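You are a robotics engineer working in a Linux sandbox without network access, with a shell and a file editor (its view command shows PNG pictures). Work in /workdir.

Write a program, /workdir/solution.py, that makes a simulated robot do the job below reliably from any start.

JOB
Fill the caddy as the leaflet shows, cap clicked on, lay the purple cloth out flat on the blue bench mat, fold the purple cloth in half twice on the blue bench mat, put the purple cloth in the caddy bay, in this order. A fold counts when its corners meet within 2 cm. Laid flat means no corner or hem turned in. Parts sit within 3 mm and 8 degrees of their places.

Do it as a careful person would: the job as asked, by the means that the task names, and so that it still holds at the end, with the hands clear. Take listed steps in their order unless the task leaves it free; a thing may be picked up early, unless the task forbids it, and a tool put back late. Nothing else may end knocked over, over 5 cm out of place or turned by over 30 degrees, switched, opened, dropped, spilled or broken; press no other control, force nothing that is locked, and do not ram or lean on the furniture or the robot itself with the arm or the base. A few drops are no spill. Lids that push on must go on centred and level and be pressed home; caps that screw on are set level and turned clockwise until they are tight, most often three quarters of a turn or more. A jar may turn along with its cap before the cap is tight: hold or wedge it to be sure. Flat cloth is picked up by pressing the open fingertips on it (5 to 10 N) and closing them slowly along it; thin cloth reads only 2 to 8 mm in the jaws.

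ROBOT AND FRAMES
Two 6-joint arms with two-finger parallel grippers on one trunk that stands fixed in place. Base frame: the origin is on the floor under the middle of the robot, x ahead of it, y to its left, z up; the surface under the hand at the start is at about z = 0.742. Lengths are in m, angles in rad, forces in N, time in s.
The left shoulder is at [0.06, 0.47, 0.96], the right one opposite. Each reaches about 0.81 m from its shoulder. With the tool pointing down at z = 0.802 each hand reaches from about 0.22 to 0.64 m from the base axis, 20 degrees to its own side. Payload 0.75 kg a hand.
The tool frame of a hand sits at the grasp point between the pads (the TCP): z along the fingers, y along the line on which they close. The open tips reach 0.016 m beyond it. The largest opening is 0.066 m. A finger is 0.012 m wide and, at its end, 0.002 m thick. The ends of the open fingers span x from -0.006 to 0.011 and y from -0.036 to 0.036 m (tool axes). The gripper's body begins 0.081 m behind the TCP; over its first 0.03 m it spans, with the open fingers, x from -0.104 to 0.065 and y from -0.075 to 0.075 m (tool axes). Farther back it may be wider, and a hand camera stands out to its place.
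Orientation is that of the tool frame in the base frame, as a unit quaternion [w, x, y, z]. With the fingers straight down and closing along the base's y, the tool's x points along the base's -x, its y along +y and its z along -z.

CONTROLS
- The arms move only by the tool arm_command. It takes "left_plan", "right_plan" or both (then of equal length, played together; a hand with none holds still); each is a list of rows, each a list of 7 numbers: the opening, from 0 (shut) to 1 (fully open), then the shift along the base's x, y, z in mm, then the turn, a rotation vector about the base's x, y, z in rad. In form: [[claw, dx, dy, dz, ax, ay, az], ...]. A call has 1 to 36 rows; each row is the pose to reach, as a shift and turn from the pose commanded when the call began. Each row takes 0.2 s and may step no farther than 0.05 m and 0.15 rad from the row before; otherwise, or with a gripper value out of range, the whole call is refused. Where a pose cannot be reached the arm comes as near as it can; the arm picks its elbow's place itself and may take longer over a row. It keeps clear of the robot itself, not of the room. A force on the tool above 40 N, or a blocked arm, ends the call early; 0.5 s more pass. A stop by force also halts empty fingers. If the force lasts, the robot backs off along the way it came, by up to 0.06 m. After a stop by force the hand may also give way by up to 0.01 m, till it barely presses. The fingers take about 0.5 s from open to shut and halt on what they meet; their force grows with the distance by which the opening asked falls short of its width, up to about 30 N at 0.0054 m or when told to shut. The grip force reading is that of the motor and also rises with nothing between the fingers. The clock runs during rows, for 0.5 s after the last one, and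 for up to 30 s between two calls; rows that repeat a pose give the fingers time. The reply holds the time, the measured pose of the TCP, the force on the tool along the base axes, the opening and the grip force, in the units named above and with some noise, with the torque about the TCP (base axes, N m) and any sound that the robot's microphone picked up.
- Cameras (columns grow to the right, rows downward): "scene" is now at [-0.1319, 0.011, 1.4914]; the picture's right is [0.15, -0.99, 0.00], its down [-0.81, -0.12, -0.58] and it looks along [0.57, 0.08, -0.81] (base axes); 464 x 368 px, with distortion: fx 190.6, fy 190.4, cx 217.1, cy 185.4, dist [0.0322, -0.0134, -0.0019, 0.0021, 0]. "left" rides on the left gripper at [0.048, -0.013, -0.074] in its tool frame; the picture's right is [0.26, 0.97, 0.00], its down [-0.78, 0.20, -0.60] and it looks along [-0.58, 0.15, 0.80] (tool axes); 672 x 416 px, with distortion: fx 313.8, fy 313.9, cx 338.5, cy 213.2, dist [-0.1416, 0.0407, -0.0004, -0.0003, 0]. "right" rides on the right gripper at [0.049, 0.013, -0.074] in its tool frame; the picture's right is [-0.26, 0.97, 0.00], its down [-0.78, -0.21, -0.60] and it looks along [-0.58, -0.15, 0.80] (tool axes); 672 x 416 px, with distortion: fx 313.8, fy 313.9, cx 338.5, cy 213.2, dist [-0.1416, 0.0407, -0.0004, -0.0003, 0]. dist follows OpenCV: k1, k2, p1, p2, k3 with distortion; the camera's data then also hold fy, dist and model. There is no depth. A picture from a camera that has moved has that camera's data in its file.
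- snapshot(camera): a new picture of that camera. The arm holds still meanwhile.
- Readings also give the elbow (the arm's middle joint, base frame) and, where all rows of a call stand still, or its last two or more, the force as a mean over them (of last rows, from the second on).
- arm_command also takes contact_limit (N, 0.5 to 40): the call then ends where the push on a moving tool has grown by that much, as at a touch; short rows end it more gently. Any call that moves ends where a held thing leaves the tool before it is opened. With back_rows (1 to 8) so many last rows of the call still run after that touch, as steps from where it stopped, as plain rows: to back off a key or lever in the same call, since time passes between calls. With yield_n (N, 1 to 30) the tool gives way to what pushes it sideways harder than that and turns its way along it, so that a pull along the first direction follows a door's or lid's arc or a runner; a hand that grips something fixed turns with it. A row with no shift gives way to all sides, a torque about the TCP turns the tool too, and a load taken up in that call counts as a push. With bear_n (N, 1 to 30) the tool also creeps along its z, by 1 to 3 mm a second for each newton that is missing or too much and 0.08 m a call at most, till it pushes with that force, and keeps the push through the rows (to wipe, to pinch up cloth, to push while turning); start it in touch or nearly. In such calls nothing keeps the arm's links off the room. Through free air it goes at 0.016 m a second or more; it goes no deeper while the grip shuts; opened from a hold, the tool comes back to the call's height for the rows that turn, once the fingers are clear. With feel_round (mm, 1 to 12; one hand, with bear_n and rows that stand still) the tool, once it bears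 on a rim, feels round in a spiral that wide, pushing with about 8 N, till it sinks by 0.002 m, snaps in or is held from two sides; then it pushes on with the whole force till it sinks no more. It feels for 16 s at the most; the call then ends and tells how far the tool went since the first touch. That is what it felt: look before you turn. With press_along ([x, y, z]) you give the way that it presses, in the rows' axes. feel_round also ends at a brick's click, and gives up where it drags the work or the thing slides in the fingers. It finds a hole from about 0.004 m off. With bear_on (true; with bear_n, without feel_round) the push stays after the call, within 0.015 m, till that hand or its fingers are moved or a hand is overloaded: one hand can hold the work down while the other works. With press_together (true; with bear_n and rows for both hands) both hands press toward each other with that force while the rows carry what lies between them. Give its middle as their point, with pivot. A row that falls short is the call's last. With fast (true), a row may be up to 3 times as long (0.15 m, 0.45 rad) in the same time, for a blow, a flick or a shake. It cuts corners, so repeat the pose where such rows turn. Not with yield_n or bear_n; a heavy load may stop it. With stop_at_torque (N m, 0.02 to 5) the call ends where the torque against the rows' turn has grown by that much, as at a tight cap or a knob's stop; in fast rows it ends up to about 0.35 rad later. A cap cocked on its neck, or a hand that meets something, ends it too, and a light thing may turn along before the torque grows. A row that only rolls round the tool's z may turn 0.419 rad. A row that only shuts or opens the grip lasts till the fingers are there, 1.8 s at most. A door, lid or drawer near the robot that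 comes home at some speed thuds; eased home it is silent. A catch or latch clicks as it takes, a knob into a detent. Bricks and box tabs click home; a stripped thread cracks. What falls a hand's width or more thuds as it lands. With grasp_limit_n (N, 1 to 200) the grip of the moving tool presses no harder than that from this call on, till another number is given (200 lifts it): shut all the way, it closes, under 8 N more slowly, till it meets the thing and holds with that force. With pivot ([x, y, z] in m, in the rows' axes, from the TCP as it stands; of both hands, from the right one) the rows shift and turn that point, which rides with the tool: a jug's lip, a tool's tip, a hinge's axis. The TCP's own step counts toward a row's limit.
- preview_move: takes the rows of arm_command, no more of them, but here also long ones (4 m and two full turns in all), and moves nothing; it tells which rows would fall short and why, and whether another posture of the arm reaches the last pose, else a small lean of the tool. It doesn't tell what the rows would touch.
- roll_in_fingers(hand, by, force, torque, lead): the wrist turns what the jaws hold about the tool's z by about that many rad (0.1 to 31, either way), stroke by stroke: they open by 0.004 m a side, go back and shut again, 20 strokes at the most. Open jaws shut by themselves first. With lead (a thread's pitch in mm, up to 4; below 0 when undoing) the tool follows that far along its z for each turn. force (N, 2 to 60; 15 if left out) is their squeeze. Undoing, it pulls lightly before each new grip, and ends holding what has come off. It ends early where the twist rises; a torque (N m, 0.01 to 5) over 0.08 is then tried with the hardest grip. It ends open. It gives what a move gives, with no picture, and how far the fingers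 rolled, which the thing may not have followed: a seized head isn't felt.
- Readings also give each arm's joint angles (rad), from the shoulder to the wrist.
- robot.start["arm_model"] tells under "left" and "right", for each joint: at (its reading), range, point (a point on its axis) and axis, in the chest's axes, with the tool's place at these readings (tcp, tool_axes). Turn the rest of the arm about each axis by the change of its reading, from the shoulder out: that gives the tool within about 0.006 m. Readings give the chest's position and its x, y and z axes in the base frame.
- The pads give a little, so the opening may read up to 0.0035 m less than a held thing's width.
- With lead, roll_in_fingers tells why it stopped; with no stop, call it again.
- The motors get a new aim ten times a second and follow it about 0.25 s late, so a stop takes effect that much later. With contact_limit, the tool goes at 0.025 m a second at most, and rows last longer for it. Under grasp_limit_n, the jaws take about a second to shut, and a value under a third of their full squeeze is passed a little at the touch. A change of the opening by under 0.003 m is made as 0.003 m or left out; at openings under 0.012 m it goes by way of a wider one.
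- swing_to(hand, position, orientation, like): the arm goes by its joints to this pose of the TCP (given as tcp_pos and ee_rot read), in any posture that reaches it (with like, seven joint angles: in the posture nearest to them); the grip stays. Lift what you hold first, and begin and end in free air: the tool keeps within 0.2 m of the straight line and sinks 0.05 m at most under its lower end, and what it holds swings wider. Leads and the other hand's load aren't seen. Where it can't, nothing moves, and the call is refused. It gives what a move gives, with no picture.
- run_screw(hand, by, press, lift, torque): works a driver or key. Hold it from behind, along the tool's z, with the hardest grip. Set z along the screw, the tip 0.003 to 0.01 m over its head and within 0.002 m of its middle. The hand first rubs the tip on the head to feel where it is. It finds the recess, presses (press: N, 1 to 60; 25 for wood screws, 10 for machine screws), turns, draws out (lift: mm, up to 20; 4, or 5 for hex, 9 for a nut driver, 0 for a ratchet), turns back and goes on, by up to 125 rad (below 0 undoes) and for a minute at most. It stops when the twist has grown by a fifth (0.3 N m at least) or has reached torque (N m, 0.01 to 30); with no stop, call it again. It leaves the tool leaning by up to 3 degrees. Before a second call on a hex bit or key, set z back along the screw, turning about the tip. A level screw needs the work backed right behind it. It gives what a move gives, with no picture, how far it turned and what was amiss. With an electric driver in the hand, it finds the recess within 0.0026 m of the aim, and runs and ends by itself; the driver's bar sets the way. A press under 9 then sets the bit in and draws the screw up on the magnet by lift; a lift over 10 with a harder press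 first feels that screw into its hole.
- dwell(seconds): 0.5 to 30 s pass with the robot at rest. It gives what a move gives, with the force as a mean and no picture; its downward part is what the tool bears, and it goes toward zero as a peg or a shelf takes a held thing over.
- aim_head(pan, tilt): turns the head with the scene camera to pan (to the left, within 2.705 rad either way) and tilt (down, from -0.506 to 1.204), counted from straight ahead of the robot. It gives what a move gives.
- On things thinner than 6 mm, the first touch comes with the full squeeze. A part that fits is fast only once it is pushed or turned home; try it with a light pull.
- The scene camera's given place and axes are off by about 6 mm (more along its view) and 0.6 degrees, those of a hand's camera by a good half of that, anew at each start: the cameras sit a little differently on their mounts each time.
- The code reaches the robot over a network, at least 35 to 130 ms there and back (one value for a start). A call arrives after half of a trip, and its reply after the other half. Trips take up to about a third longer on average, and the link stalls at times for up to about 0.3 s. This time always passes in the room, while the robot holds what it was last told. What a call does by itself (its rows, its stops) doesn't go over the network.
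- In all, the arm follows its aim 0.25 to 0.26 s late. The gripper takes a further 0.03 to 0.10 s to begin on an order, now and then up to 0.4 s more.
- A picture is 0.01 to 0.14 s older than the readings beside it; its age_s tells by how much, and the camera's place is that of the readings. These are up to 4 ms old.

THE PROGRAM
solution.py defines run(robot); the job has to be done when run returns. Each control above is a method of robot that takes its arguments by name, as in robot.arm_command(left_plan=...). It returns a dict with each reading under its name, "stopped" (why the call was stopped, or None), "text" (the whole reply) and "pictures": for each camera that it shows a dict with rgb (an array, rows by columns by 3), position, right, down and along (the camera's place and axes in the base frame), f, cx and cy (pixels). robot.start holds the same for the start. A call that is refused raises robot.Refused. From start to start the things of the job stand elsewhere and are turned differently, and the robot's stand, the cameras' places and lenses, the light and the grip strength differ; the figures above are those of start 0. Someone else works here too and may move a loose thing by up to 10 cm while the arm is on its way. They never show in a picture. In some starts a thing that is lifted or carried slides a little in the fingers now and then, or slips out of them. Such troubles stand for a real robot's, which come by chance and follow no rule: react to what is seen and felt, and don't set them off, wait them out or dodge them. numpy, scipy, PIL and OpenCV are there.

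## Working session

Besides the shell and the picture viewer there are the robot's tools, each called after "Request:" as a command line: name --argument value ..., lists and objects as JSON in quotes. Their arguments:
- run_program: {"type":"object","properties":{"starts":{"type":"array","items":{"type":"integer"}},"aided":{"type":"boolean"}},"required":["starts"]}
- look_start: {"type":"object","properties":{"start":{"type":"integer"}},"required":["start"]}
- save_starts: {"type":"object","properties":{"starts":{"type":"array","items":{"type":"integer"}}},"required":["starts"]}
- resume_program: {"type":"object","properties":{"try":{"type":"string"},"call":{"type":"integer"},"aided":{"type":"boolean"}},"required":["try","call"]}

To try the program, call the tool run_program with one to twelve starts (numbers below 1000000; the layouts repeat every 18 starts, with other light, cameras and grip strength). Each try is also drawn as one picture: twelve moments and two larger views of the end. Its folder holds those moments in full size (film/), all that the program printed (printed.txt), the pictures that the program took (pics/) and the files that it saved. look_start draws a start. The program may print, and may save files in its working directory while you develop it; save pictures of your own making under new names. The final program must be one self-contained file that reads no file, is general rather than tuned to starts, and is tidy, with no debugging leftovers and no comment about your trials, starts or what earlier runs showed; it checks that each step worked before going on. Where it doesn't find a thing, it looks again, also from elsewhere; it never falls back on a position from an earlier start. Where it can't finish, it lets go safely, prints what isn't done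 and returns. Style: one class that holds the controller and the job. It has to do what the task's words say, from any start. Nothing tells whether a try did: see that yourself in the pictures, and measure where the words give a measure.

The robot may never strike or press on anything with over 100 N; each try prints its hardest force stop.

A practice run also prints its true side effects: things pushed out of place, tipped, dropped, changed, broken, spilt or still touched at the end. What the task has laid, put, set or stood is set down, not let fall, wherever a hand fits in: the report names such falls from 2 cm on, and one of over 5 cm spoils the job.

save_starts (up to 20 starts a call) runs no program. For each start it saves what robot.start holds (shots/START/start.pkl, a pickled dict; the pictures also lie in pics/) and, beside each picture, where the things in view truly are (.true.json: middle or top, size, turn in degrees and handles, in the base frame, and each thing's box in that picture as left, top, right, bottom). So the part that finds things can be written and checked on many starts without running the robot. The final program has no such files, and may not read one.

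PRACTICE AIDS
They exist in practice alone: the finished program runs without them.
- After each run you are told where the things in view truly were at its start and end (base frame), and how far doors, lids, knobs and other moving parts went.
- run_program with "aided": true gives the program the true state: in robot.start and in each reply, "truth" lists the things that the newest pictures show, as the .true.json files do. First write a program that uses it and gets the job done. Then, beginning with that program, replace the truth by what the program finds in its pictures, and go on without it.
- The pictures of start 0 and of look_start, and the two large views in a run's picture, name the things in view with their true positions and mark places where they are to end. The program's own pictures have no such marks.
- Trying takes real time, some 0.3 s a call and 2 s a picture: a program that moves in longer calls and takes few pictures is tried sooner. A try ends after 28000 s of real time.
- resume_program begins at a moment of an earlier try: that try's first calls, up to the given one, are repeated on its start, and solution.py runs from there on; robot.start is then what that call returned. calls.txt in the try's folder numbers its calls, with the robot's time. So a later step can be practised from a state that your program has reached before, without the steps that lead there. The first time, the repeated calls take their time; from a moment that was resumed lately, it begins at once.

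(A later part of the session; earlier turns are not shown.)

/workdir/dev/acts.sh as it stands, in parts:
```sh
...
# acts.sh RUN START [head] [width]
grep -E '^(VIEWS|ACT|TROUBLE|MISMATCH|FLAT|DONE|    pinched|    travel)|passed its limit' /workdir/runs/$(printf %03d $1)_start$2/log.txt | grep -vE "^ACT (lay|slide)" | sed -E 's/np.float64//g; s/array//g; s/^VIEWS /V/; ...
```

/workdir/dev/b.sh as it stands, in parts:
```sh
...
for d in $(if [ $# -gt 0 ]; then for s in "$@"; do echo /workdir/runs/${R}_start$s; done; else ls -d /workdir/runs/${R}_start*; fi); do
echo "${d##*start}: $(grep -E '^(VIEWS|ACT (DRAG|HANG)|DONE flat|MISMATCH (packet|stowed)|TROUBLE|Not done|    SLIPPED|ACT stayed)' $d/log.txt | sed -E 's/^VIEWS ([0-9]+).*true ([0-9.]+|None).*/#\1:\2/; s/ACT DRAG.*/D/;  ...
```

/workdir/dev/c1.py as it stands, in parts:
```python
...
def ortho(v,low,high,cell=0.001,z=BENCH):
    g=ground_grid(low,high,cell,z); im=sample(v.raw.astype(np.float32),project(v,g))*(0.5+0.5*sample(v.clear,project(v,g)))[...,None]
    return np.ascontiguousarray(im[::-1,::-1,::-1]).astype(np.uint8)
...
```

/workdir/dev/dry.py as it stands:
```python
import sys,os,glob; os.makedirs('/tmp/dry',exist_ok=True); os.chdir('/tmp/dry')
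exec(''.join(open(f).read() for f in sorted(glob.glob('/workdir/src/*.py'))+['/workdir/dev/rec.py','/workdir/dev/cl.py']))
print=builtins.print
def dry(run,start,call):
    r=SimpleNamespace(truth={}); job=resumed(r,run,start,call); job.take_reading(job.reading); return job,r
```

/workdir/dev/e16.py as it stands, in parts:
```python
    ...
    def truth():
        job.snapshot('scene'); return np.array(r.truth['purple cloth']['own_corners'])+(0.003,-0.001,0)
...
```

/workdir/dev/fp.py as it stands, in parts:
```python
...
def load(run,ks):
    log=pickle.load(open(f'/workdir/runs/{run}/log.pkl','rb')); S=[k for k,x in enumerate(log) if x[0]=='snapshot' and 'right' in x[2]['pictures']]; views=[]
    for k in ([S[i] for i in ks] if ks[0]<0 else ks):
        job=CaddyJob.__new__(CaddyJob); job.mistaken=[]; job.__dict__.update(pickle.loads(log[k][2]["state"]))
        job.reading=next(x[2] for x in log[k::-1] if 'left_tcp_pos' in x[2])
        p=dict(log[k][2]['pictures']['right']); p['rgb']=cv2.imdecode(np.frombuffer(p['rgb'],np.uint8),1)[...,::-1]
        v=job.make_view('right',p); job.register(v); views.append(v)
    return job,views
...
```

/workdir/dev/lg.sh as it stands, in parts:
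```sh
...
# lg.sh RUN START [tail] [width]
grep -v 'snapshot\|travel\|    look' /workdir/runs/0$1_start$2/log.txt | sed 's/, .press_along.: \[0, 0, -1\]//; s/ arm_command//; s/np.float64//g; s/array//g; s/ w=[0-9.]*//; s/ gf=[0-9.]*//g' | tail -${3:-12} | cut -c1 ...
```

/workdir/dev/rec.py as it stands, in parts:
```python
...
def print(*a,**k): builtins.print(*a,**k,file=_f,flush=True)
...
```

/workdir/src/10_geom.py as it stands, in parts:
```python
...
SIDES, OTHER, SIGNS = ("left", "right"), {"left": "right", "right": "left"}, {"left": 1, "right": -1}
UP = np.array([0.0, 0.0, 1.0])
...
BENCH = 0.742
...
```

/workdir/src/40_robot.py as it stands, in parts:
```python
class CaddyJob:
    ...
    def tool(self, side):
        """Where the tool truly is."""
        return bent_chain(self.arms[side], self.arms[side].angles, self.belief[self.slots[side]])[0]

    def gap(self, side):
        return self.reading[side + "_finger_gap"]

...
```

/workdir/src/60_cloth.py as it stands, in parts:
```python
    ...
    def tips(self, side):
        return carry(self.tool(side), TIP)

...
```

```bash
cd /workdir; grep -n "ends = far" src/80_fold.py | cut -c1-170; ls old dev | tr '\n' ' '; for f in $(grep -l "def fold_again\|def fold_twice\|def fold2\|def second_fold" -r old dev | sort); do echo "$f: $(grep -A1 -E 'def (fold_again|fold_twice|fold2|second_fold)' $f | tail -1 | cut -c1-170)"; done
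```

```text
102:            ends = far + INSET * across - 0.043 * along, crease + along * ((far - crease) @ along - 0.027)
dev: acts.sh b.sh ba1.py ba2.py base.py bav.pkl c1.py c2.py c3.py c4.py cal1.py cal2.py cal3.py cal4.py cal5.py cal6.py cl.py col1.py cs.py d1.py d2.py d3.py d4.py d5.py d6.py d7.py dry.py dry2.py dryrun.py e1.py e10.py e11.py e12.py e13.py e14.py e15.py e16.py e17.py e18.py e19.py e2.py e20.py e21.py e22.py e23.py e24.py e25.py e26.py e27.py e28.py e29.py e3.py e30.py e31.py e32.py e33.py e34.py e35.py e36.py e37.py e38.py e4.py e40.py e41.py e42.py e43.py e44.py e45.py e46.py e47.py e48.py e49.py e5.py e50.py e50x.py e51.py e52.py e52x.py e53.py e54.py e55.py e56.py e57.py e6.py e60.py e61.py e62.py e63.py e64.py e64x.py e65.py e7.py e8.py e9.py ed.py feat.py feat2.py feat3.py finger.pkl fp.py fp2.py fq.py fr1.py fs.sh g.sh g1.py geo.py gp.py gp2.py hg.py hj.py hm.py id1.py id2.py kin.py kq.py lay.pkl lay.py lb.py lf.py lg.sh lm.py mk.sh mp.py off.py ortho.py os.sh poses.pkl ps.sh pv.pkl pv.py rec.py sh.sh snaps.sh sp.py t1.py t2.py t3.py t4.py t5.py t6.py t7.py t8.py tp.py tr.py v1.txt v2.py v2.txt v3.py v3.txt v4.txt view.py wt.py z.py z2.py zc.py  old: 80_middle_lift.py cl7.py press_corner.py smooth_out.py smooth_out2.py src10 src11 src12 src13 src14 src15 src16 src7 src8 src9 old/80_middle_lift.py:         """Fold the doubled cloth, whose crease lies ahead of its hems."""
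old/cl7.py:     v=unit(M-N); u=np.array([-v[1],v[0]]); job.u,job.v,job.N=u,v,N; Y=heading_of(v); ob=job.obstacles()
old/src10/80_fold.py:         """Carry the near end of the doubled cloth over to its far end: its crease in the right hand, its corners in the left."""
old/src11/80_fold.py:         """Carry the near end of the doubled cloth over to its far end: its crease in the right hand, its corners in the left."""
old/src12/80_fold.py:         """Carry the near end of the doubled cloth over to its far end: its crease in the right hand, its corners in the left."""
old/src13/80_fold.py:         """Carry the near end of the doubled cloth over to its far end: its crease in the right hand, its corners in the left."""
old/src14/80_fold.py:         """Carry the near end of the doubled cloth over to its far end: its crease in the right hand, its corners in the left."""
old/src15/80_fold.py:         """Carry the near end of the doubled cloth over to its far end: its crease in the right hand, its corners in the left."""
old/src16/80_fold.py:         """Carry the near end of the doubled cloth over to its far end: its crease in the right hand, its corners in the left."""
old/src8/80_fold.py:         """Carry the near end of the doubled cloth over to its far end: its crease in the right hand, its corners in the left."""
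old/src9/80_fold.py:         """Carry the near end of the doubled cloth over to its far end: its crease in the right hand, its corners in the left."""
```

```bash
cd /workdir; for s in 460 461 463 464 468 467; do echo "== $s"; grep -E "^(VIEWS|FLAT|ACT true|ACT HANG|ACT DRAG|DONE|ACT skip|ACT hanging)" runs/128_start$s/log.txt | sed '/^DONE/q' | sed -E 's/VIEWS ([0-9,]+) area/\nV\1/; s/ seen 1.0//; s/ACT //; s/\. / /g; s/\.\]/]/g; s/ +/ /g; s/, /,/g; s/hanging//' | tr '\n' '|' | sed 's/||/\n/g' | cut -c1-190 | tail -n +2; echo; done
```

```text
== 460
V144,146 0.42 true 0.44|HANG out 0.96 [(2,4),(3,7)]| [(-15,-101,56),(5,170,73)]
V170,172 0.85 true 0.84|true [206 281 291 260] [1 2 1 1]|HANG in 1.08 [(0,4),(1,4)]| [(9,-106,41),(0,166,92)]
V197,199,201 0.7 true 0.7|HANG out 0.60 [(2,6),(3,3)]| [(-12,-131,60),(5,152,75)]
V226,228 0.9 true 0.88|true [284 292 226 288] [1 2 9 1]|HANG in 1.09 [(0,3),(1,5)]| [(13,148,41),(11,-142,41)]
V252,254 0.96 true 0.95|true [286 295 272 294] [ 1 1 1 10]|FLAT? [302 292 294 276] [7 1 1 7]|HANG out 1.02 [(2,7),(3,10)]| [(-14,-143,54),(-10,148,59)]
V278,280 0.92 true 0.88|true [290 295 224 289] [1 3 1 3]|HANG in 1.20 [(0,4),(1,6)]| [(22,-141,38),(16,148,40)]|

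== 461
V132,134 0.46 true 0.46|HANG out 0.61 [(2,25),(3,10)]| [(15,133,73),(-3,-119,94)]
V159,161 0.71 true 0.69|HANG in 0.72 [(0,8),(1,5)]| [(14,128,32),(20,-161,42)]
V185,187 0.97 true 0.96|true [295 299 270 294] [1 1 1 9]|FLAT? [300 300 299 273] [7 3 1 4]|HANG out 1.10 [(2,4),(3,3)]| [(7,143,56),(14,-151,60)]
V212,214 0.9 true 0.87|true [259 298 250 283] [1 1 1 1]|HANG in 0.99 [(0,22),(1,19)]| [(-21,-149,44),(11,142,45)]
V238,240 0.89 true 0.87|true [229 282 230 290] [1 1 1 1]|HANG in 0.43 [(1,18),(2,23)]| [(-7,121,40),(19,-132,45)]|

== 463
V129,131 0.3 true 0.31|DRAG [(2,23)]
V148,150 0.22 true 0.24|HANG out 0.31 [(2,11),(3,22)]| [(-13,-81,88),(3,186,164)]
V174,176 0.5 true 0.5|HANG in 0.43 [(1,9),(2,32)]| [(-12,-74,31),(-2,194,91)]
V214,216 0.64 true 0.66|HANG out 0.82 [(3,11),(0,12)]| [(8,-97,59),(-28,177,109)]
V241,243 0.64 true 0.65|HANG in 1.09 [(1,16),(2,7)]| [(11,-130,37),(3,162,56)]
V266,268 0.71 true 0.72|HANG out 1.35 [(3,11),(0,13)]| [(15,-137,52),(-1,148,64)]|

== 464
V129,131 0.42 true 0.42|HANG out 0.71 [(2,22),(3,5)]| [(3,119,45),(-15,-127,84)]
V154,156 0.73 true 0.69|HANG in 1.21 [(0,1),(1,9)]| [(-31,151,35),(-18,-143,43)]
V179,181 0.86 true 0.82|true [252 289 229 286] [1 1 1 1]|skip|skip|HANG out 0.32 [(2,23),(3,4)]| [(-2,132,55),(-15,-155,82)]
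V205,207 0.63 true 0.62|HANG in 1.45 [(0,1),(1,9)]| [(-20,150,32),(-21,-143,48)]
V230,232 0.86 true 0.83|true [261 282 243 292] [1 1 2 1]|skip|skip|skip|skip|HANG in 0.03 [(0,7),(1,11)]| [(-17,152,36),(-12,-143,42)]
V255,257 0.85 true 0.83|true [262 282 241 296] [1 1 1 2]|skip|skip|skip|HANG in 0.06 [(1,69),(2,11)]|

== 468
V129,131 0.36 true 0.37|skip|HANG out 0.31 [(2,7),(3,9)]| [(11,92,77),(-15,-158,98)]
V154,156 0.63 true 0.61|HANG in 0.61 [(0,12),(1,11)]| [(25,-88,45),(17,196,110)]
V182,184 0.82 true 0.81|true [180 282 285 296] [1 1 1 2]|HANG out 1.24 [(2,6),(3,12)]| [(14,133,56),(9,-158,58)]
V209,211 0.9 true 0.86|true [239 295 268 270] [1 1 1 1]|HANG in 1.38 [(0,13),(1,11)]| [(15,-154,38),(29,131,42)]
V235,237 0.98 true 0.96|true [283 299 273 290] [ 1 1 2 16]|FLAT? [302 295 298 278] [11 2 1 3]|HANG in 0.80 [(1,11),(2,6)]|

== 467
V132,134 0.41 true 0.42|HANG out 1.04 [(2,5),(3,4)]| [(12,147,55),(-15,-120,55)]
V158,160 0.92 true 0.9|true [297 292 226 288] [1 1 1 2]|HANG in 1.38 [(0,4),(1,4)]| [(8,136,31),(-2,-153,39)]
V186,188 0.96 true 0.95|true [256 295 294 293] [1 2 1 2]|FLAT? [301 260 300 306] [4 6 8 5]|HANG out 1.23 [(2,9),(3,5)]| [(-7,-151,56),(14,139,59)]
V213,215 0.85 true 0.84|true [228 299 224 292] [2 2 3 1]|HANG in 1.27 [(0,2),(1,1)]| [(2,140,36),(15,-151,39)]
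V240,242 1.0 true 0.99|true [291 298 285 296] [1 1 1 1]|FLAT? [299 295 296 294] [2 1 3 8]|DONE flat [291 298 285 296] [1 1 1 1] 0.99|
```

```bash
cd /workdir; python3 dev/ortho.py 4 128:460:170,172 128:460:197,199,201 128:460:226,228 128:460:278,280 128:461:212,214 128:461:238,240 128:463:241,243 128:463:266,268 128:464:179,181 128:464:230,232 128:467:213,215 128:468:209,211 >/dev/null; python3 -c "
from PIL import Image; im=Image.open('/workdir/pics/a.png'); print(im.size)"; cat old/80_middle_lift.py | sed -n 1,200p | grep -A40 "def fold_again\|def fold_twice\|Fold the doubled" | head -60
```

```text
(1600, 1203)
    def fold_again(self, ahead):
        """Fold the doubled cloth, whose crease lies ahead of its hems."""
        outline = self.view_cloth("left", self.cloth)
        corners = quadrangle(outline, heading_of(ahead))
        print('ACT sides',(np.linalg.norm(corners - np.roll(corners, 1, 0), axis=1)*1000).round())
        near = self.sheet_place()
        self.halve(np.roll(corners, -1, 0), 0, (0.009, 0.013), 0.45, np.array([max(near[0] + 0.03, 0.29) + CLOTH / 2, near[1]]), -np.pi / 2)
```

View /workdir/pics/a.png

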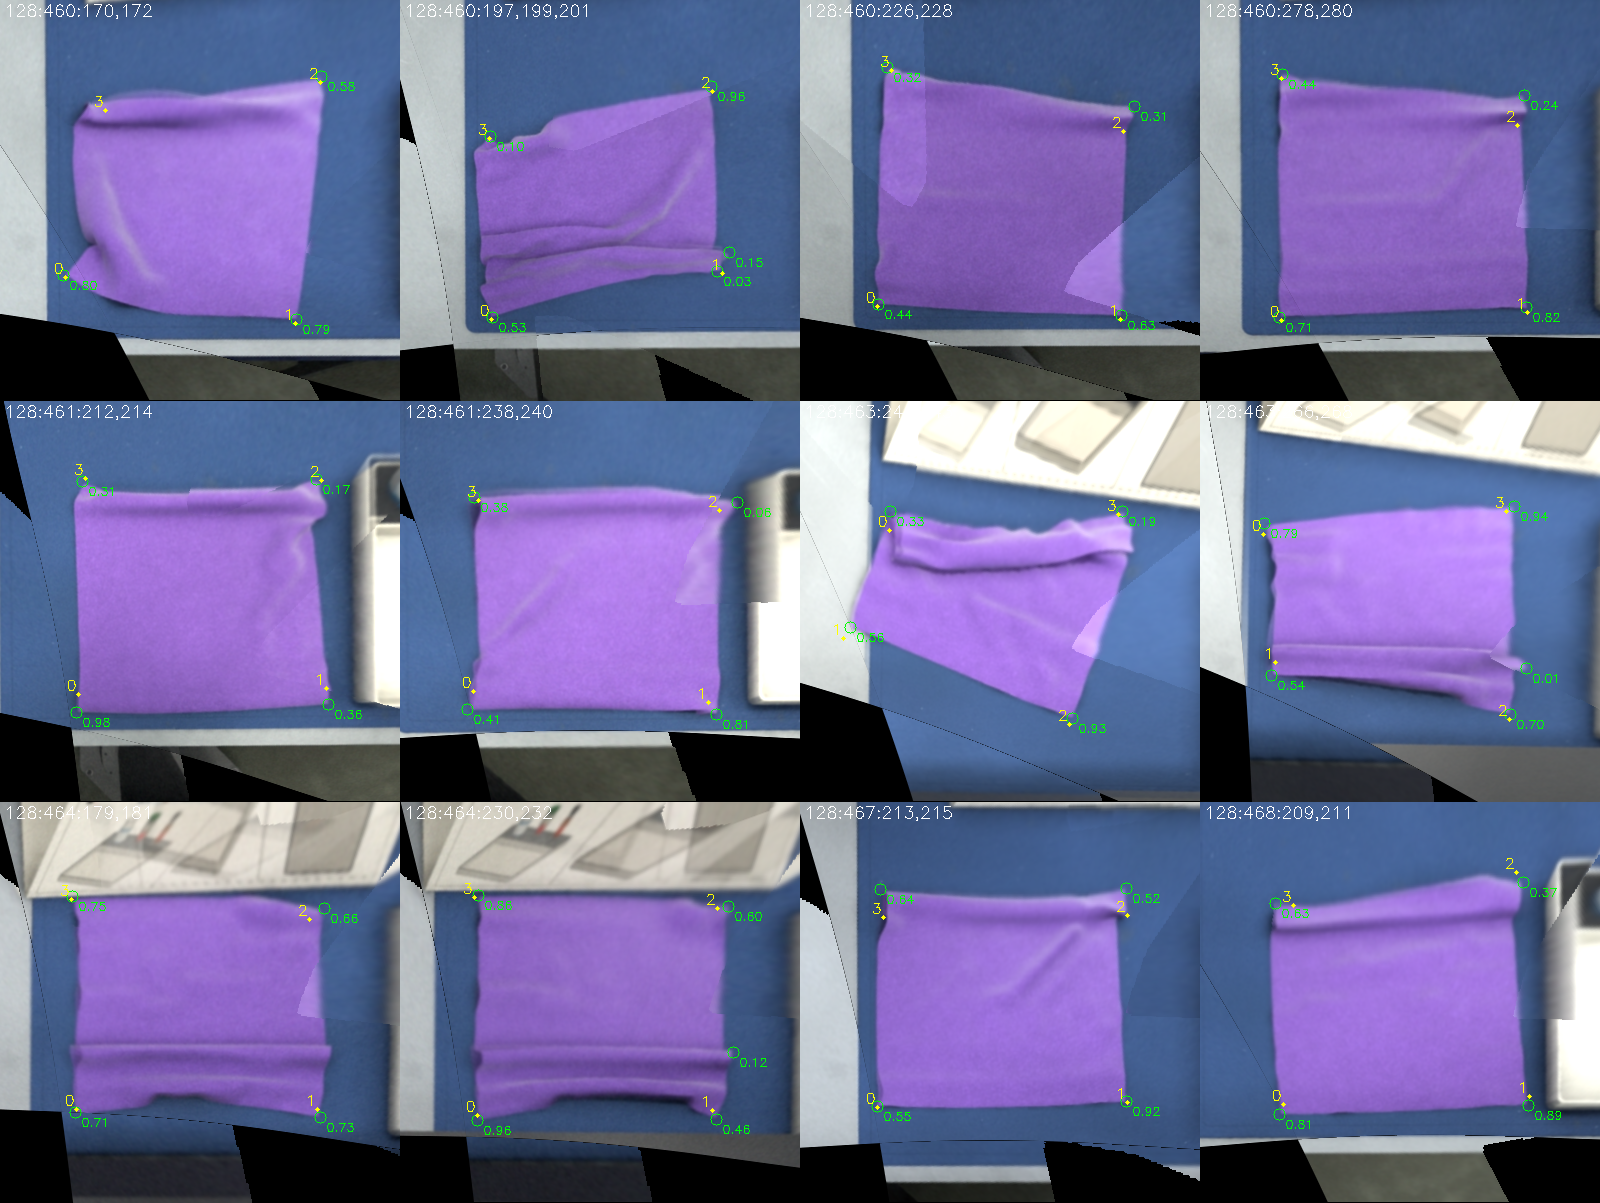

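```bash
cd /workdir; for s in 460 461 467 468 477 476; do grep -E "^(ACT HANG|ACT tilt|ACT hanging)" runs/128_start$s/log.txt | tail -n +2| sed -E 's/ACT //; s/HANG (in|out).*/\n\1/; s/tilt \[[^]]*\]//; s/hanging.*,([0-9]+)\).*, ([0-9]+)\)\]/z\2/; s/, /,/g; s/hanging \[\([-0-9]+,[-0-9]+,([0-9]+)\),\([-0-9]+,[-0-9]+,([0-9]+)\)\]/z\1,\2/' | tr '\n' ' '; echo; done; grep -B3 "^PHASE held" runs/128_start473/log.txt runs/128_start471/log.txt -h | cut -c1-330; grep -A12 "HANG out" runs/128_start467/log.txt | tail -12 | cut -c1-250
```

```text
 out z56,73  [[17,-8,-1],[9,-14,-3]]  in z41,92  [[19,-12,0],[20,18,-2]]  out z60,75  [[8,5,0],[-12,-5,-2]]  in z41,41  [[18,-11,1],[19,13,3]]  out z54,59  [[11,12,0],[-5,-3,-2]]  in z38,40 
 out z73,94  [[28,-7,-3],[-9,0,-1]]  in z32,42  [[6,-8,0],[14,14,0]]  out z56,60  [[20,7,-2],[15,-14,-4]]  in z44,45  [[-7,-8,-2],[7,-4,-1]]  in z40,45 
 out z55,55  [[13,6,-3],[-11,-11,-2]]  in z31,39  [[-4,-15,-2],[17,16,2]]  out z56,59  [[10,3,-3],[-1,-20,-4]]  in z36,39  [[5,-12,-1],[17,12,2]] 
 out z77,98  in z45,110  [[6,-4,-1],[7,8,-1]]  out z56,58  [[25,1,-1],[25,-16,1]]  in z38,42  [[1,-10,1],[6,10,-2]]  in 
 out z49,86  [[18,12,-3],[19,-11,-2]]  out z53,60  [[18,16,-2],[17,-8,-1]]  in z31,37  [[11,-13,1],[10,9,-1]] 
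 out z46,72  [[9,16,-1],[-17,-7,-1]]  in z35,48  [[18,-13,1],[19,10,2]] 
ACT stayed 0.0 0.85 0.0044 [[250, 52, -38], [-12, 38, 5], [-10, 43, -4], [253, 41, -40]]
  #213 t=449.7 arm_command l n=30 p=[0.5091, 0.0538, 0.7865] F=[-1.3, -0.6, 0.8] gap=0.0041 gf=32.8 r n=30 p=[0.5455, -0.0168, 0.7768] F=[-9.6, -3.9, 2.0] gap=0.0023 gf=32.9  w=40.6 
  #214 snapshot {'camera': 'left'}
PHASE held (-32, 51, 23) (2, 1, 3) (-39, 15, 43) (-43, 9, 37) (4, 13, 1)
--
ACT stayed 0.0 0.63 0.0028 [[239, 51, -42], [4, 25, 37], [-16, 27, 13], [242, 41, -44]]
  #221 t=515.8 arm_command l n=31 p=[0.4963, 0.0778, 0.7721] F=[-4.9, 2.3, 0.9] gap=0.0026 gf=21.1 r n=31 p=[0.5516, -0.0016, 0.7715] F=[1.7, 2.7, 2.2] gap=0.003 gf=9.3  w=43.6 
  #222 snapshot {'camera': 'left'}
PHASE held (-32, 50, 21) (-2, 4, 3) (-7, 30, 49) (-36, 33, 47) (0, 13, 1)
  #189 t=438.3 arm_command l n=21 p=[0.5078, 0.1052, 0.8158] F=[-6.0, 4.5, 1.0] gap=0.0445 gf=0.1  w=4.2 
  #190 snapshot {'camera': 'left'}
    look [ 0.6  1.5 -0.4  1.4 -0.3 -1.4  0.3 -0.3 -0.9  0.1 -0.2 -0.9] 25 92 caddy 0.27
  #191 t=443.0 arm_command r n=17 p=[0.503, -0.1821, 0.8083] F=[-4.1, -3.8, 1.1] gap=0.044 gf=0.1  w=5.2 
  #192 snapshot {'camera': 'right'}
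    look [ 0.   0.1  0.2  0.9 -0.5  0.2  0.   0.   0.   0.   0.   0. ] 14 18 caddy 1.0
  #193 t=445.0 arm_command l n=5 p=[0.5133, 0.0981, 0.7754] F=[1.4, -0.6, 0.6] gap=0.0445 gf=0.1 r n=5 p=[0.5019, -0.1727, 0.7758] F=[1.2, 0.0, 2.5] gap=0.044 gf=0.0  w=1.7 
  #194 t=447.4 arm_command l n=6 p=[0.5147, 0.0982, 0.7602] F=[-6.1, 6.4, 8.2] gap=0.044 gf=1.1 r n=6 p=[0.5003, -0.1721, 0.7586] F=[-1.2, -3.3, 14.3] gap=0.0442 gf=1.5  w=5.9 
     down [array([ 1.4, -0. ,  0.6]), array([ 0.5, -0.4, -0.8])]
  #195 t=448.8 arm_command l n=4 p=[0.515, 0.0979, 0.7603] F=[-7.1, 7.0, 7.1] gap=0.044 gf=1.3 r n=4 p=[0.5, -0.1722, 0.7588] F=[3.4, 0.4, 7.6] gap=0.044 gf=1.2 {'bear_n': 6, 'press_along': [0, 0, -1]} w=4.7 
  #196 t=450.0 arm_command l n=3 p=[0.515, 0.0977, 0.7601] F=[-6.3, 6.6, 9.0] gap=0.044 gf=0.7 {'bear_n': 6, 'press_along': [0, 0, -1]} w=3.9 
  #197 t=458.1 arm_command l n=11 p=[0.5165, 0.0946, 0.7598] F=[0.7, -1.5, 7.1] gap=0.0027 gf=9.2 r n=11 p=[0.4997, -0.1705, 0.7589] F=[2.0, -0.6, 8.2] gap=0.0029 gf=6.4 {'bear_n': 6, 'press_along': [0, 0, -1]} w=24.8 
```

```bash
cd /workdir; sed -n '/^PART cap/,$p' runs/128_start466/log.txt | grep -E "^(PART|TRUE|Not|    (grasp|sight|find|SLIP|held|miss|fitting|travel))" | sed -E 's/ +/ /g' | cut -c1-70 | head -70 | tr '\n' '|'
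```

```text
PART cap| grasp cap 0.006 0.83 [ 0.34 -0.27 -0.9 ]| grasp cap 0.014 0.22 [ 0.26 0.15 -0.96]| grasp cap 0.006 0.37 [ 0.2 0.22 -0.96]| grasp cap 0.006 0.83 [ 0.34 -0.27 -0.9 ]| grasp tube 0.011 0.52 [ 0.51 0.23 -0.83]| sight tube [ 0.8 0.4 -0.4 0.9 0.2] 0.23 0.16| find tube 61 0.51 [ 0.6793 -0.2879 0.742 ] [0. 0. 1.]| grasp tube 0.005 0.45 [ 0.36 0.24 -0.9 ]| sight tube [-2.6 -5.4 -0.1 -0.5 -0.4] 0.07 0.29| find tube 90 0.51 [ 0.6671 -0.2968 0.742 ] [0. 0. 1.]| grasp tube 0.01 0.52 [ 0.51 0.23 -0.83]| sight tube [-1. 0.4 -0.3 1.4 0. ] 0.27 0.19| find tube 72 0.55 [ 0.67 -0.2908 0.742 ] [0. 0. 1.]| grasp tube 0.008 0.3 [ 0.3 -0. -0.96]| sight tube [-4. -6.2 -0.6 -0.7 -0.2] 0.61 0.74| sight tube [ 0.3 -0.1 -0.1 -0.9 0. ] 0.34 0.6| miss [ 2.8 -0.6 1.2 -0.1 -3.1 8.3]| held tube [ 0.8 -0.2 0.8] 0.42 90 6| grasp cap 0.007 0.37 [ 0.2 0.22 -0.96]| grasp cap 0.015 0.22 [ 0.26 0.15 -0.96]| grasp cap 0.007 0.37 [ 0.2 0.22 -0.96]| grasp cap 0.015 0.22 [ 0.26 0.15 -0.96]| grasp brush 0.03 0.0 [ 0.14 0.04 -0.99]| sight brush [-1.2 1.6 -0. -0.2 -0. ] 0.04 0.24| find brush 102 0.4 [ 0.6134 -0.2672 0.742 ] [0. 0. 1.]| find tube 11263 0.72 [ 0.362 -0.066 0.742] [0. 0. 1.]| find brush 10689 0.77 [ 0.6176 -0.3238 0.75 ] [-0.1189 0.9929 0. ]| find cap 23595 0.94 [ 0.6375 -0.2516 0.7545] [-0.2466 0.9691 0. ]| grasp brush 0.012 4.98 [-0.02 0.2 -0.98]| sight brush [ 0. -2.8 -1. -71.6 -21.5] 0.43 0.69| sight brush [ 0.6 -0.1 -0. 1.2 -4. ] 0.29 0.59| miss [-0.3 -0.3 0.3 2.7 6.7 -2.5]| held brush [-0.9 0.1 -0. ] 0.21 117 42| grasp cap -1.0| grasp cap -1.0| find tube 11942 0.74 [ 0.362 -0.066 0.742] [0. 0. 1.]| find brush 13033 0.86 [ 0.2446 -0.094 0.75 ] [ 0.8456 -0.5339 0. ]| find cap 23506 0.73 [ 0.604 -0.238 0.7545] [1. 0. 0.]| grasp cap 0.001 4.56 [ 0.2 -0. -0.98]| grasp cap 0.001 4.56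 [ 0.2 -0. -0.98]| find tube 12253 0.76 [ 0.362 -0.066 0.742] [0. 0. 1.]| find brush 12944 0.86 [ 0.2446 -0.094 0.75 ] [ 0.8456 -0.5339 0. ]| find cap 23317 0.74 [0.4899 0.235 0.7545] [0.8678 0.4969 0. ]| grasp cap -1.0| grasp cap -1.0| find tube 12193 0.73 [ 0.362 -0.066 0.742] [0. 0. 1.]| find brush 12936 0.86 [ 0.2446 -0.094 0.75 ] [ 0.8456 -0.5339 0. ]| find cap 22991 0.68 [0.4437 0.2319 0.7545] [-0.6956 0.7185 0. ]| grasp cap -1.0| grasp cap -1.0| find tube 12300 0.74 [ 0.362 -0.066 0.742] [0. 0. 1.]| find brush 13042 0.86 [ 0.2446 -0.094 0.75 ] [ 0.8456 -0.5339 0. ]| find cap 23292 0.69 [0.6503 0.2165 0.7545] [0.2675 0.9636 0. ]| grasp cap -1.0| grasp cap -1.0| find tube 12340 0.76 [ 0.362 -0.066 0.742] [0. 0. 1.]| find brush 12690 0.85 [ 0.2446 -0.094 0.75 ] [ 0.8456 -0.5339 0. ]| find cap 22940 0.67 [ 0.7325 -0.7256 0.7545] [0.9664 0.2571 0. ]| grasp cap -1.0| grasp cap -1.0| find tube 12746 0.76 [ 0.362 -0.066 0.742] [0. 0. 1.]| find brush 12699 0.86 [ 0.2446 -0.094 0.75 ] [ 0.8456 -0.5339 0. ]| find cap 23318 0.65 [ 0.6415 -0.2516 0.7545] [-0.2466 0.9691 0. ]| grasp cap -1.0| grasp cap -1.0| find tube 12833 0.74 [ 0.362 -0.066 0.742] [0. 0. 1.]| find brush 13187 0.86 [ 0.2446 -0.094 0.75 ] [ 0.8456 -0.5339 0. ]| find cap 22936 0.63 [ 0.816 -0.422 0.7545] [1. 0. 0.]| grasp cap -1.0|
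```

```bash
cd /workdir; cat > /tmp/a.py <<'E'
import sys; __name__='x'; exec(open('/workdir/dev/ortho.py').read())
for st in (467,461,460):
    log=load(128,st)
    for k,x in enumerate(log):
        if x[0]=='snapshot' and x[1]['camera']=='scene' and k>100:
            job,r=dry(128,st,k); C=np.array(r.truth['purple cloth']['own_corners']); C=C[np.argsort(-C[:,2])]
            print(st,k,[((job.tips(s)-UP*BENCH)*1000).round().astype(int).tolist() for s in SIDES],[((C[np.argmin(np.linalg.norm(C-job.tips(s),axis=1))]-job.tips(s))*1000).round().astype(int).tolist() for s in SIDES],[round(job.gap(s)*1000,1) for s in SIDES],((C[2:,2]-BENCH)*1000).round())
for st,k in ((473,214),(471,222)):
    job,r=dry(128,st,k)
    for s in SIDES: a=job.arms[s]; print(s,(a.command-a.angles).round(4),a.angles.round(2),job.tool(s)[:3,2].round(2))
E
python3 /tmp/a.py; sed -n 98,112p src/80_fold.py | cut -c1-150; python3 dev/z2.py 2>&1 | tail -1; cat dev/z2.py | head -12; grep -n "snapshot" runs/128_start466/log.txt | sed -n 1,22p | sed -E 's/.*#([0-9]+).*/\1/' | tr '\n' ' '
```

```text
467 112 [[296, 480, 266], [298, -505, 256]] [[136, -114, -263], [31, 700, -252]] [65.9, 30.5] [-1. -1.]
467 146 [[191, 114, 302], [189, -154, 303]] [[7, 5, -10], [8, -14, -15]] [2.7, 2.8] [55. 55.]
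467 174 [[600, 109, 284], [598, -153, 284]] [[8, 9, -18], [-5, -15, -17]] [2.7, 2.7] [39. 31.]
467 201 [[191, 111, 307], [192, -158, 306]] [[4, 7, -14], [-1, -22, -4]] [2.7, 2.8] [59. 56.]
467 228 [[599, 107, 285], [597, -153, 285]] [[-2, 15, -7], [-6, -13, -17]] [2.2, 2.2] [39. 36.]
461 112 [[297, 483, 266], [299, -495, 263]] [[87, -131, -267], [85, 847, -264]] [65.9, 30.7] [-1. -1.]
461 147 [[190, 135, 308], [189, -133, 303]] [[22, -9, -11], [8, -5, -38]] [2.2, 1.9] [94. 73.]
461 173 [[628, 133, 283], [629, -128, 287]] [[14, 6, -18], [3, -18, -18]] [2.2, 2.2] [42. 32.]
461 200 [[188, 134, 308], [189, -136, 306]] [[10, 10, -14], [15, -14, -13]] [2.2, 2.2] [60. 56.]
461 226 [[628, 132, 283], [628, -131, 283]] [[9, 11, -28], [8, -7, -20]] [2.2, 1.9] [45. 44.]
461 254 [[618, 115, 294], [625, -118, 289]] [[5, 20, -14], [0, -10, -28]] [2.2, 1.9] [45. 40.]
460 123 [[297, 480, 263], [300, -501, 262]] [[162, -131, -264], [182, 704, -263]] [66.1, 30.4] [-1. -1.]
460 158 [[191, 134, 309], [189, -132, 303]] [[2, -6, -19], [-5, -12, -19]] [2.8, 2.4] [73. 56.]
460 185 [[633, 128, 286], [635, -124, 285]] [[-13, 13, -15], [1, -14, -18]] [3.8, 2.8] [92. 41.]
460 214 [[190, 137, 305], [190, -132, 313]] [[2, 3, -11], [2, -11, -17]] [2.8, 2.8] [75. 60.]
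460 240 [[637, 132, 284], [640, -131, 284]] [[-1, 11, -16], [-5, -11, -18]] [2.1, 2.4] [41. 41.]
460 266 [[191, 133, 310], [192, -135, 308]] [[6, 8, -11], [-1, -14, -18]] [2.8, 2.8] [59. 54.]
460 292 [[638, 132, 284], [638, -130, 284]] [[1, 10, -14], [-6, -13, -18]] [2.4, 2.8] [40. 38.]
left [-0.005  0.013  0.005  0.002  0.002 -0.003] [ 0.51  1.06  0.98  0.94  1.08 -0.61] [-0.2  -0.67 -0.71]
right [ 0.005  0.013 -0.005 -0.002 -0.002  0.003] [0.61 1.19 0.63 0.6  1.02 2.89] [-0.04  0.56 -0.83]
left [-0.005  0.013 -0.005  0.002  0.002 -0.003] [ 0.51  1.03  1.02  0.79  1.12 -0.55] [-0.24 -0.62 -0.74]
right [ 0.005  0.013  0.005  0.002 -0.002  0.003] [0.61 1.16 0.78 0.8  0.8  2.81] [ 0.1   0.65 -0.76]
        self.take_corners(near, along)
        start = self.tips("left")[:2]

        def over(*steps):
            ends = far + INSET * across - 0.043 * along, crease + along * ((far - crease) @ along - 0.027)
            return self.plan([{
                "left": self.holds("left", above(start + share * (ends[0] - start), height), heading - np.pi / 2,
                                   0.3 * across - 0.64 * max(2 * share - 1, -0.2) * along),
                "right": self.holds("right", above(crease + share * (ends[1] - crease), height + 0.006),
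                                    heading - np.pi * min(share + 0.04, 1), -0.45 * across, 80)} for share, height in steps])
        self.bring(over((0.3, 0.085), (0.5, 0.10), (0.7, 0.08), (0.9, 0.04), (1, 0.018)))
        self.cloth = far + CLOTH / 4 * (across - along)
        phase(self,'held',along,across,far)
        self.release(["right"], 0.3)
        self.release(["left"], 0.55)
IndexError: list index out of range
# z2.py cols width RUN:START:K[:cam] ... : pictures side by side
import sys,pickle,cv2,numpy as np
cols,W=int(sys.argv[1]),int(sys.argv[2]); L={}; out=[]
for a in sys.argv[3:]:
    run,st,k,*cam=a.split(':'); key=(run,st)
    if key not in L: L[key]=pickle.load(open(f'/workdir/runs/{int(run):03d}_start{st}/log.pkl','rb'))
    P=L[key][int(k)][2]['pictures']; p=P[cam[0]] if cam else next(iter(P.values()))
    im=cv2.imdecode(np.frombuffer(p['rgb'],np.uint8),1); im=cv2.resize(im,(W//cols,W//cols*416//672),interpolation=cv2.INTER_AREA); cv2.putText(im,a,(4,14),0,0.5,(0,255,255)); out.append(im)
out+=[0*out[0]]*(-len(out)%cols)
cv2.imwrite('/workdir/pics/a.png',np.vstack([np.hstack(out[i:i+cols]) for i in range(0,len(out),cols)]))
2 4 6 8 10 12 14 16 21 22 24 33 35 38 40 42 44 46 48 53 58 60 
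```

```bash
cd /workdir; grep -nE "snapshot|find|sight|CAL|landmark|PART|TRUE" runs/128_start466/log.txt | head -44 | sed -E 's/ +/ /g; s/snapshot.*//' | cut -c1-150 | tr '\n' '|'; python3 dev/z2.py 3 1500 128:466:6 128:466:12 128:466:38 128:466:40 128:466:44 128:466:60
```

```text
2: #2 |3: landmark caddy [np.float64(0.41), np.float64(0.11), np.float64(0.06), np.float64(0.2), np.float64(0.03)]|4: landmark leaflet [np.float64(0.56)]|5: landmark mat [np.float64(0.47)]|7: #4 |9: #6 |11: #8 |13: #10 |15: #12 |16:CAL right [792, 789, 788, 794, 789] 793|17: find bottle 143 0.85 [ 0.5571 -0.1058 0.742 ] [0. 0. 1.]|18: find tube 104 0.64 [ 0.6654 -0.2971 0.742 ] [0. 0. 1.]|19: find brush 116 0.69 [ 0.6236 -0.3182 0.742 ] [0. 0. 1.]|20: find cap 1390 0.91 [ 0.6383 -0.2403 0.742 ] [0. 0. 1.]|21:PART bottle|24: #14 |26: sight bottle [-2.6 -0.6 -0.1 -1.2 -0. ] 0.53 0.71|28: #16 |30: sight bottle [-0.2 -0.3 1.1 -0.8 1.2] 0.25 0.65|37: #21 |39: #22 |43: #24 |61: #33 |66: #35 |72: #38 |74: sight bottle [ 1.1 1.2 -0.2 -1.9 0. ] 0.5 0.53|75:TRUE bottle caddy [0.436, -0.285] -90.0 bel [ 440. -283. 3.] bottle [1, 1, 53] t0 tube [125, -15, 42] t0 brush [80, 27, 51] t0 cap [91, -17, 14] t0|76:PART cap|83: #40 |85: sight tube [ 0.8 0.4 -0.4 0.9 0.2] 0.23 0.16|86: find tube 61 0.51 [ 0.6793 -0.2879 0.742 ] [0. 0. 1.]|89: #42 |91: sight tube [-2.6 -5.4 -0.1 -0.5 -0.4] 0.07 0.29|92: find tube 90 0.51 [ 0.6671 -0.2968 0.742 ] [0. 0. 1.]|95: #44 |97: sight tube [-1. 0.4 -0.3 1.4 0. ] 0.27 0.19|98: find tube 72 0.55 [ 0.67 -0.2908 0.742 ] [0. 0. 1.]|101: #46 |103: sight tube [-4. -6.2 -0.6 -0.7 -0.2] 0.61 0.74|105: #48 |107: sight tube [ 0.3 -0.1 -0.1 -0.9 0. ] 0.34 0.6|113: #53 |125: #58 |127: sight brush [-1.2 1.6 -0. -0.2 -0. ] 0.04 0.24|
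```

View /workdir/pics/a.png

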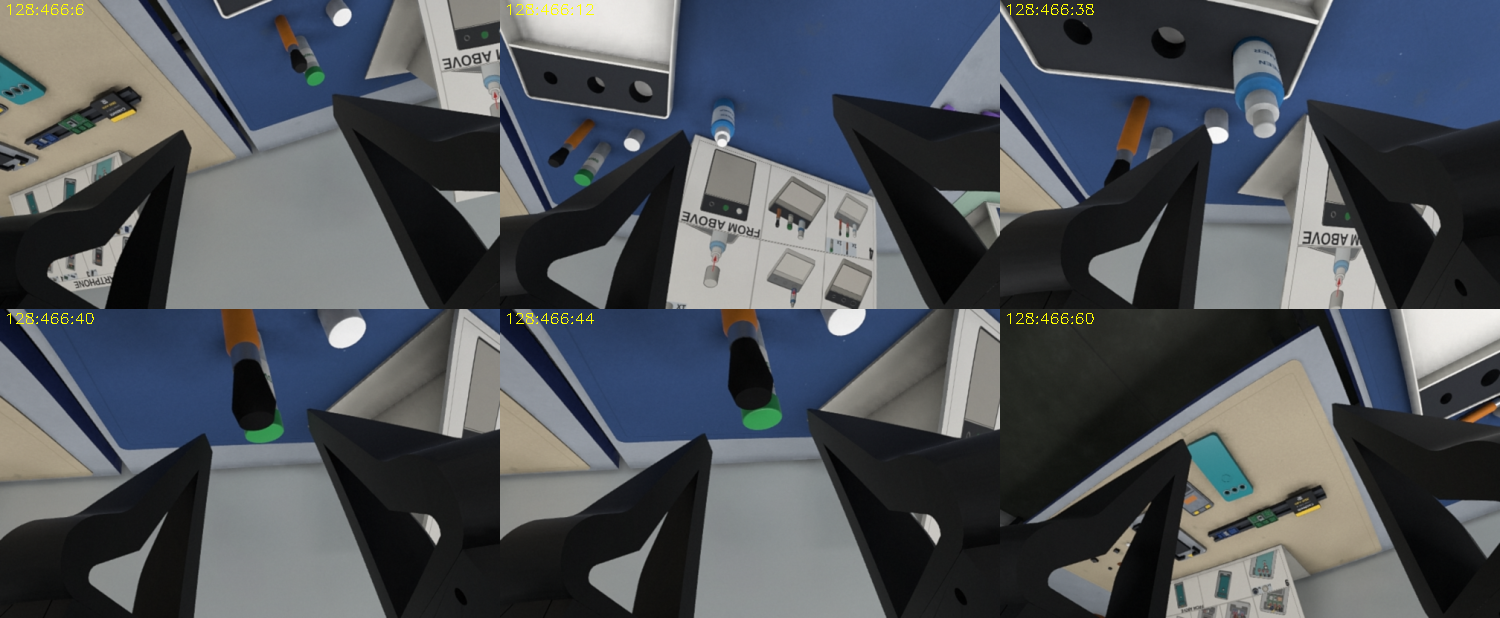

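```bash
cd /workdir; for d in runs/11[0-9]_start* runs/12[0-8]_start*; do [ -f $d/log.txt ] && grep -q "^DONE flat" $d/log.txt && awk -v d=$d '/ w=/{match($0,/ w=[0-9.]+/); s+=substr($0,RSTART+3,RLENGTH-3)} /^  #/{k=$1} /^DONE flat/{print d,k,s,$0; exit}' $d/log.txt; done | cut -c6-110; cat dev/e65.py | head -20; cat dev/d4.py; sed -n 1,12p runs/128_start469/calls.txt | cut -c1-100; tail -2 runs/128_start469/calls.txt | cut -c1-100
```

```text
117_start23 #190 956.7 DONE flat [289. 295. 297. 296.] [1. 1. 6. 3.] 0.98
118_start2 #95 297.1 DONE flat [297. 298. 296. 295.] [1. 2. 1. 1.] 1.0
127_start308 #196 476.2 DONE flat [297. 298. 293. 289.] [1. 4. 2. 1.] 1.0
127_start310 #182 450.1 DONE flat [296. 298. 295. 289.] [1. 3. 6. 1.] 0.99
127_start408 #159 362.2 DONE flat [296. 289. 280. 278.] [1. 2. 1. 1.] 0.93
127_start411 #182 463.4 DONE flat [295. 298. 297. 298.] [1. 3. 1. 1.] 1.0
127_start438 #156 363.2 DONE flat [295. 284. 292. 289.] [1. 3. 1. 1.] 0.96
127_start457 #217 625.5 DONE flat [297. 299. 295. 295.] [1. 2. 4. 2.] 1.0
128_start467 #242 947.5 DONE flat [291. 298. 285. 296.] [1. 1. 1. 1.] 0.99
128_start469 #183 634.6 DONE flat [297. 291. 296. 299.] [1. 3. 1. 1.] 0.99
128_start471 #186 716.1 DONE flat [297. 298. 294. 297.] [2. 3. 7. 2.] 1.0
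128_start473 #178 570.2 DONE flat [296. 291. 294. 295.] [1. 1. 3. 1.] 0.99
128_start476 #183 694.9 DONE flat [296. 297. 290. 298.] [1. 1. 1. 2.] 0.99
128_start477 #215 874.6 DONE flat [297. 298. 297. 298.] [1. 3. 1. 2.] 1.0
def main(r):
    job=self=which(r,[(118,2,133)]); job.spent=[]
    near,along=job.folding_place()
    corners = self.find_packet(along); mism(self,'packet')
    gap=0.038
    middle, inward = corners[1:3].mean(0), leftward(unit(corners[2] - corners[1]))
    heading=heading_of(inward)-np.pi/2; normal=inward
    for skew in (0,-0.15,-0.3,-0.45,-0.6,-0.75):
        inward=leftward(bearing(heading+skew)[:2])
        ways=self.touches("right", middle + (gap / 2 - OVERHANG) * inward, heading+skew, gap / 2 * inward, gap, [0])
        print('ACT skew',skew,[round(w.lean,1) for w in ways])
        if ways: break
    touch=ways[0]; heading+=skew
    print('ACT lean',touch.lean)
    self.park("left"); self.hover("right", touch, gap)
    touch.place = touch.place + (self.edge_near("right", middle) - middle) @ normal * normal
    self.scoop("right", touch, inward)
    bay=self.bay(); ahead,aside=bay[:2,:2].T; middle=bay[:2,3]; yaw=heading_of(ahead)
    def see(label): job.snapshot('scene'); mism(self,label); hand_uv(job,label,heading_of(-self.tool('right')[:2,0]))
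    start=self.tips('right')[:2]; tail=start+0.12*normal
import sys; __name__='x'; exec(open('/workdir/dev/ortho.py').read())
import time,json,glob
job,r=dry(118,2,133)
for a in job.arms.values(): a.flip=0
for s in range(5,18):
    T={}
    for f in glob.glob(f'/workdir/shots/{s}/pics/*.true.json')+glob.glob(f'/workdir/shots/{s}/*.true.json'):
        d=json.load(open(f)); d=d['things'] if isinstance(d,dict) and 'things' in d else d
        for t in (d if isinstance(d,list) else d.values()): T[t['name']]=t
    m=T['blue bench mat']; c=T.get('cleaning caddy') or dict(centre=np.add(m['centre' if 'centre' in m else 'top'][:2],(-0.12,-0.185)).tolist(),yaw=-90)
    P=lambda t:t.get('centre') or t.get('top')
    job.belief[30:]=[*P(m)[:2],np.radians(m['yaw']+90),*P(c)[:2],np.radians(c['yaw']+90)]
    if s==0:
        off=None
    job.leaflet=flat_frame(job.find_landmark(job.make_view('scene',pickle.load(open(f'/workdir/shots/{s}/start.pkl','rb'))['pictures']['scene']),'leaflet')[0])
    for n in PROFILES: job.parts[n]=job.seat(n)
    near,along=job.folding_place(); across=-leftward(along); out=[]
    for e in (0,0.02):
        S=near+CLOTH/2*(along+across/2)+e*along
        try:
            t0=time.time(); touch,gap,skew=job.spine_touch(S,along,0.036)
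            st=job.towing(S+0.035*along,along,skew); path=job.plan(st)['right']
            back=unit(np.array(path[-1][:2,2])); 
            out.append(f"skew {skew:.2f} lean {touch.lean:.1f} mc {max(x['right'][0].cost for x in st):.2f} end {np.degrees(heading_of(-path[-1][:2,0])-skew):.0f} jump {max(np.linalg.norm(difference(a,b)[3:]) for a,b in zip(path,path[1:])):.2f} {job.reaches('right',touch.pose,*path)}")
        except Trouble as t: out.append(str(t))
    print(s,near.round(2),round(np.degrees(heading_of(along))),job.bay()[:2,3].round(2),job.leaflet[:2,3].round(2),round(np.degrees(heading_of(job.leaflet[:2,0]))),*out,sep=' | ')
1 3.9 s arm_command
2 4.0 s snapshot
3 10.8 s arm_command
4 10.9 s snapshot
5 14.1 s arm_command
6 14.2 s snapshot
7 17.1 s arm_command
8 17.2 s snapshot
9 20.7 s arm_command
10 20.8 s snapshot
11 23.4 s arm_command
12 23.5 s snapshot
256 601.2 s snapshot
257 606.1 s arm_command
```

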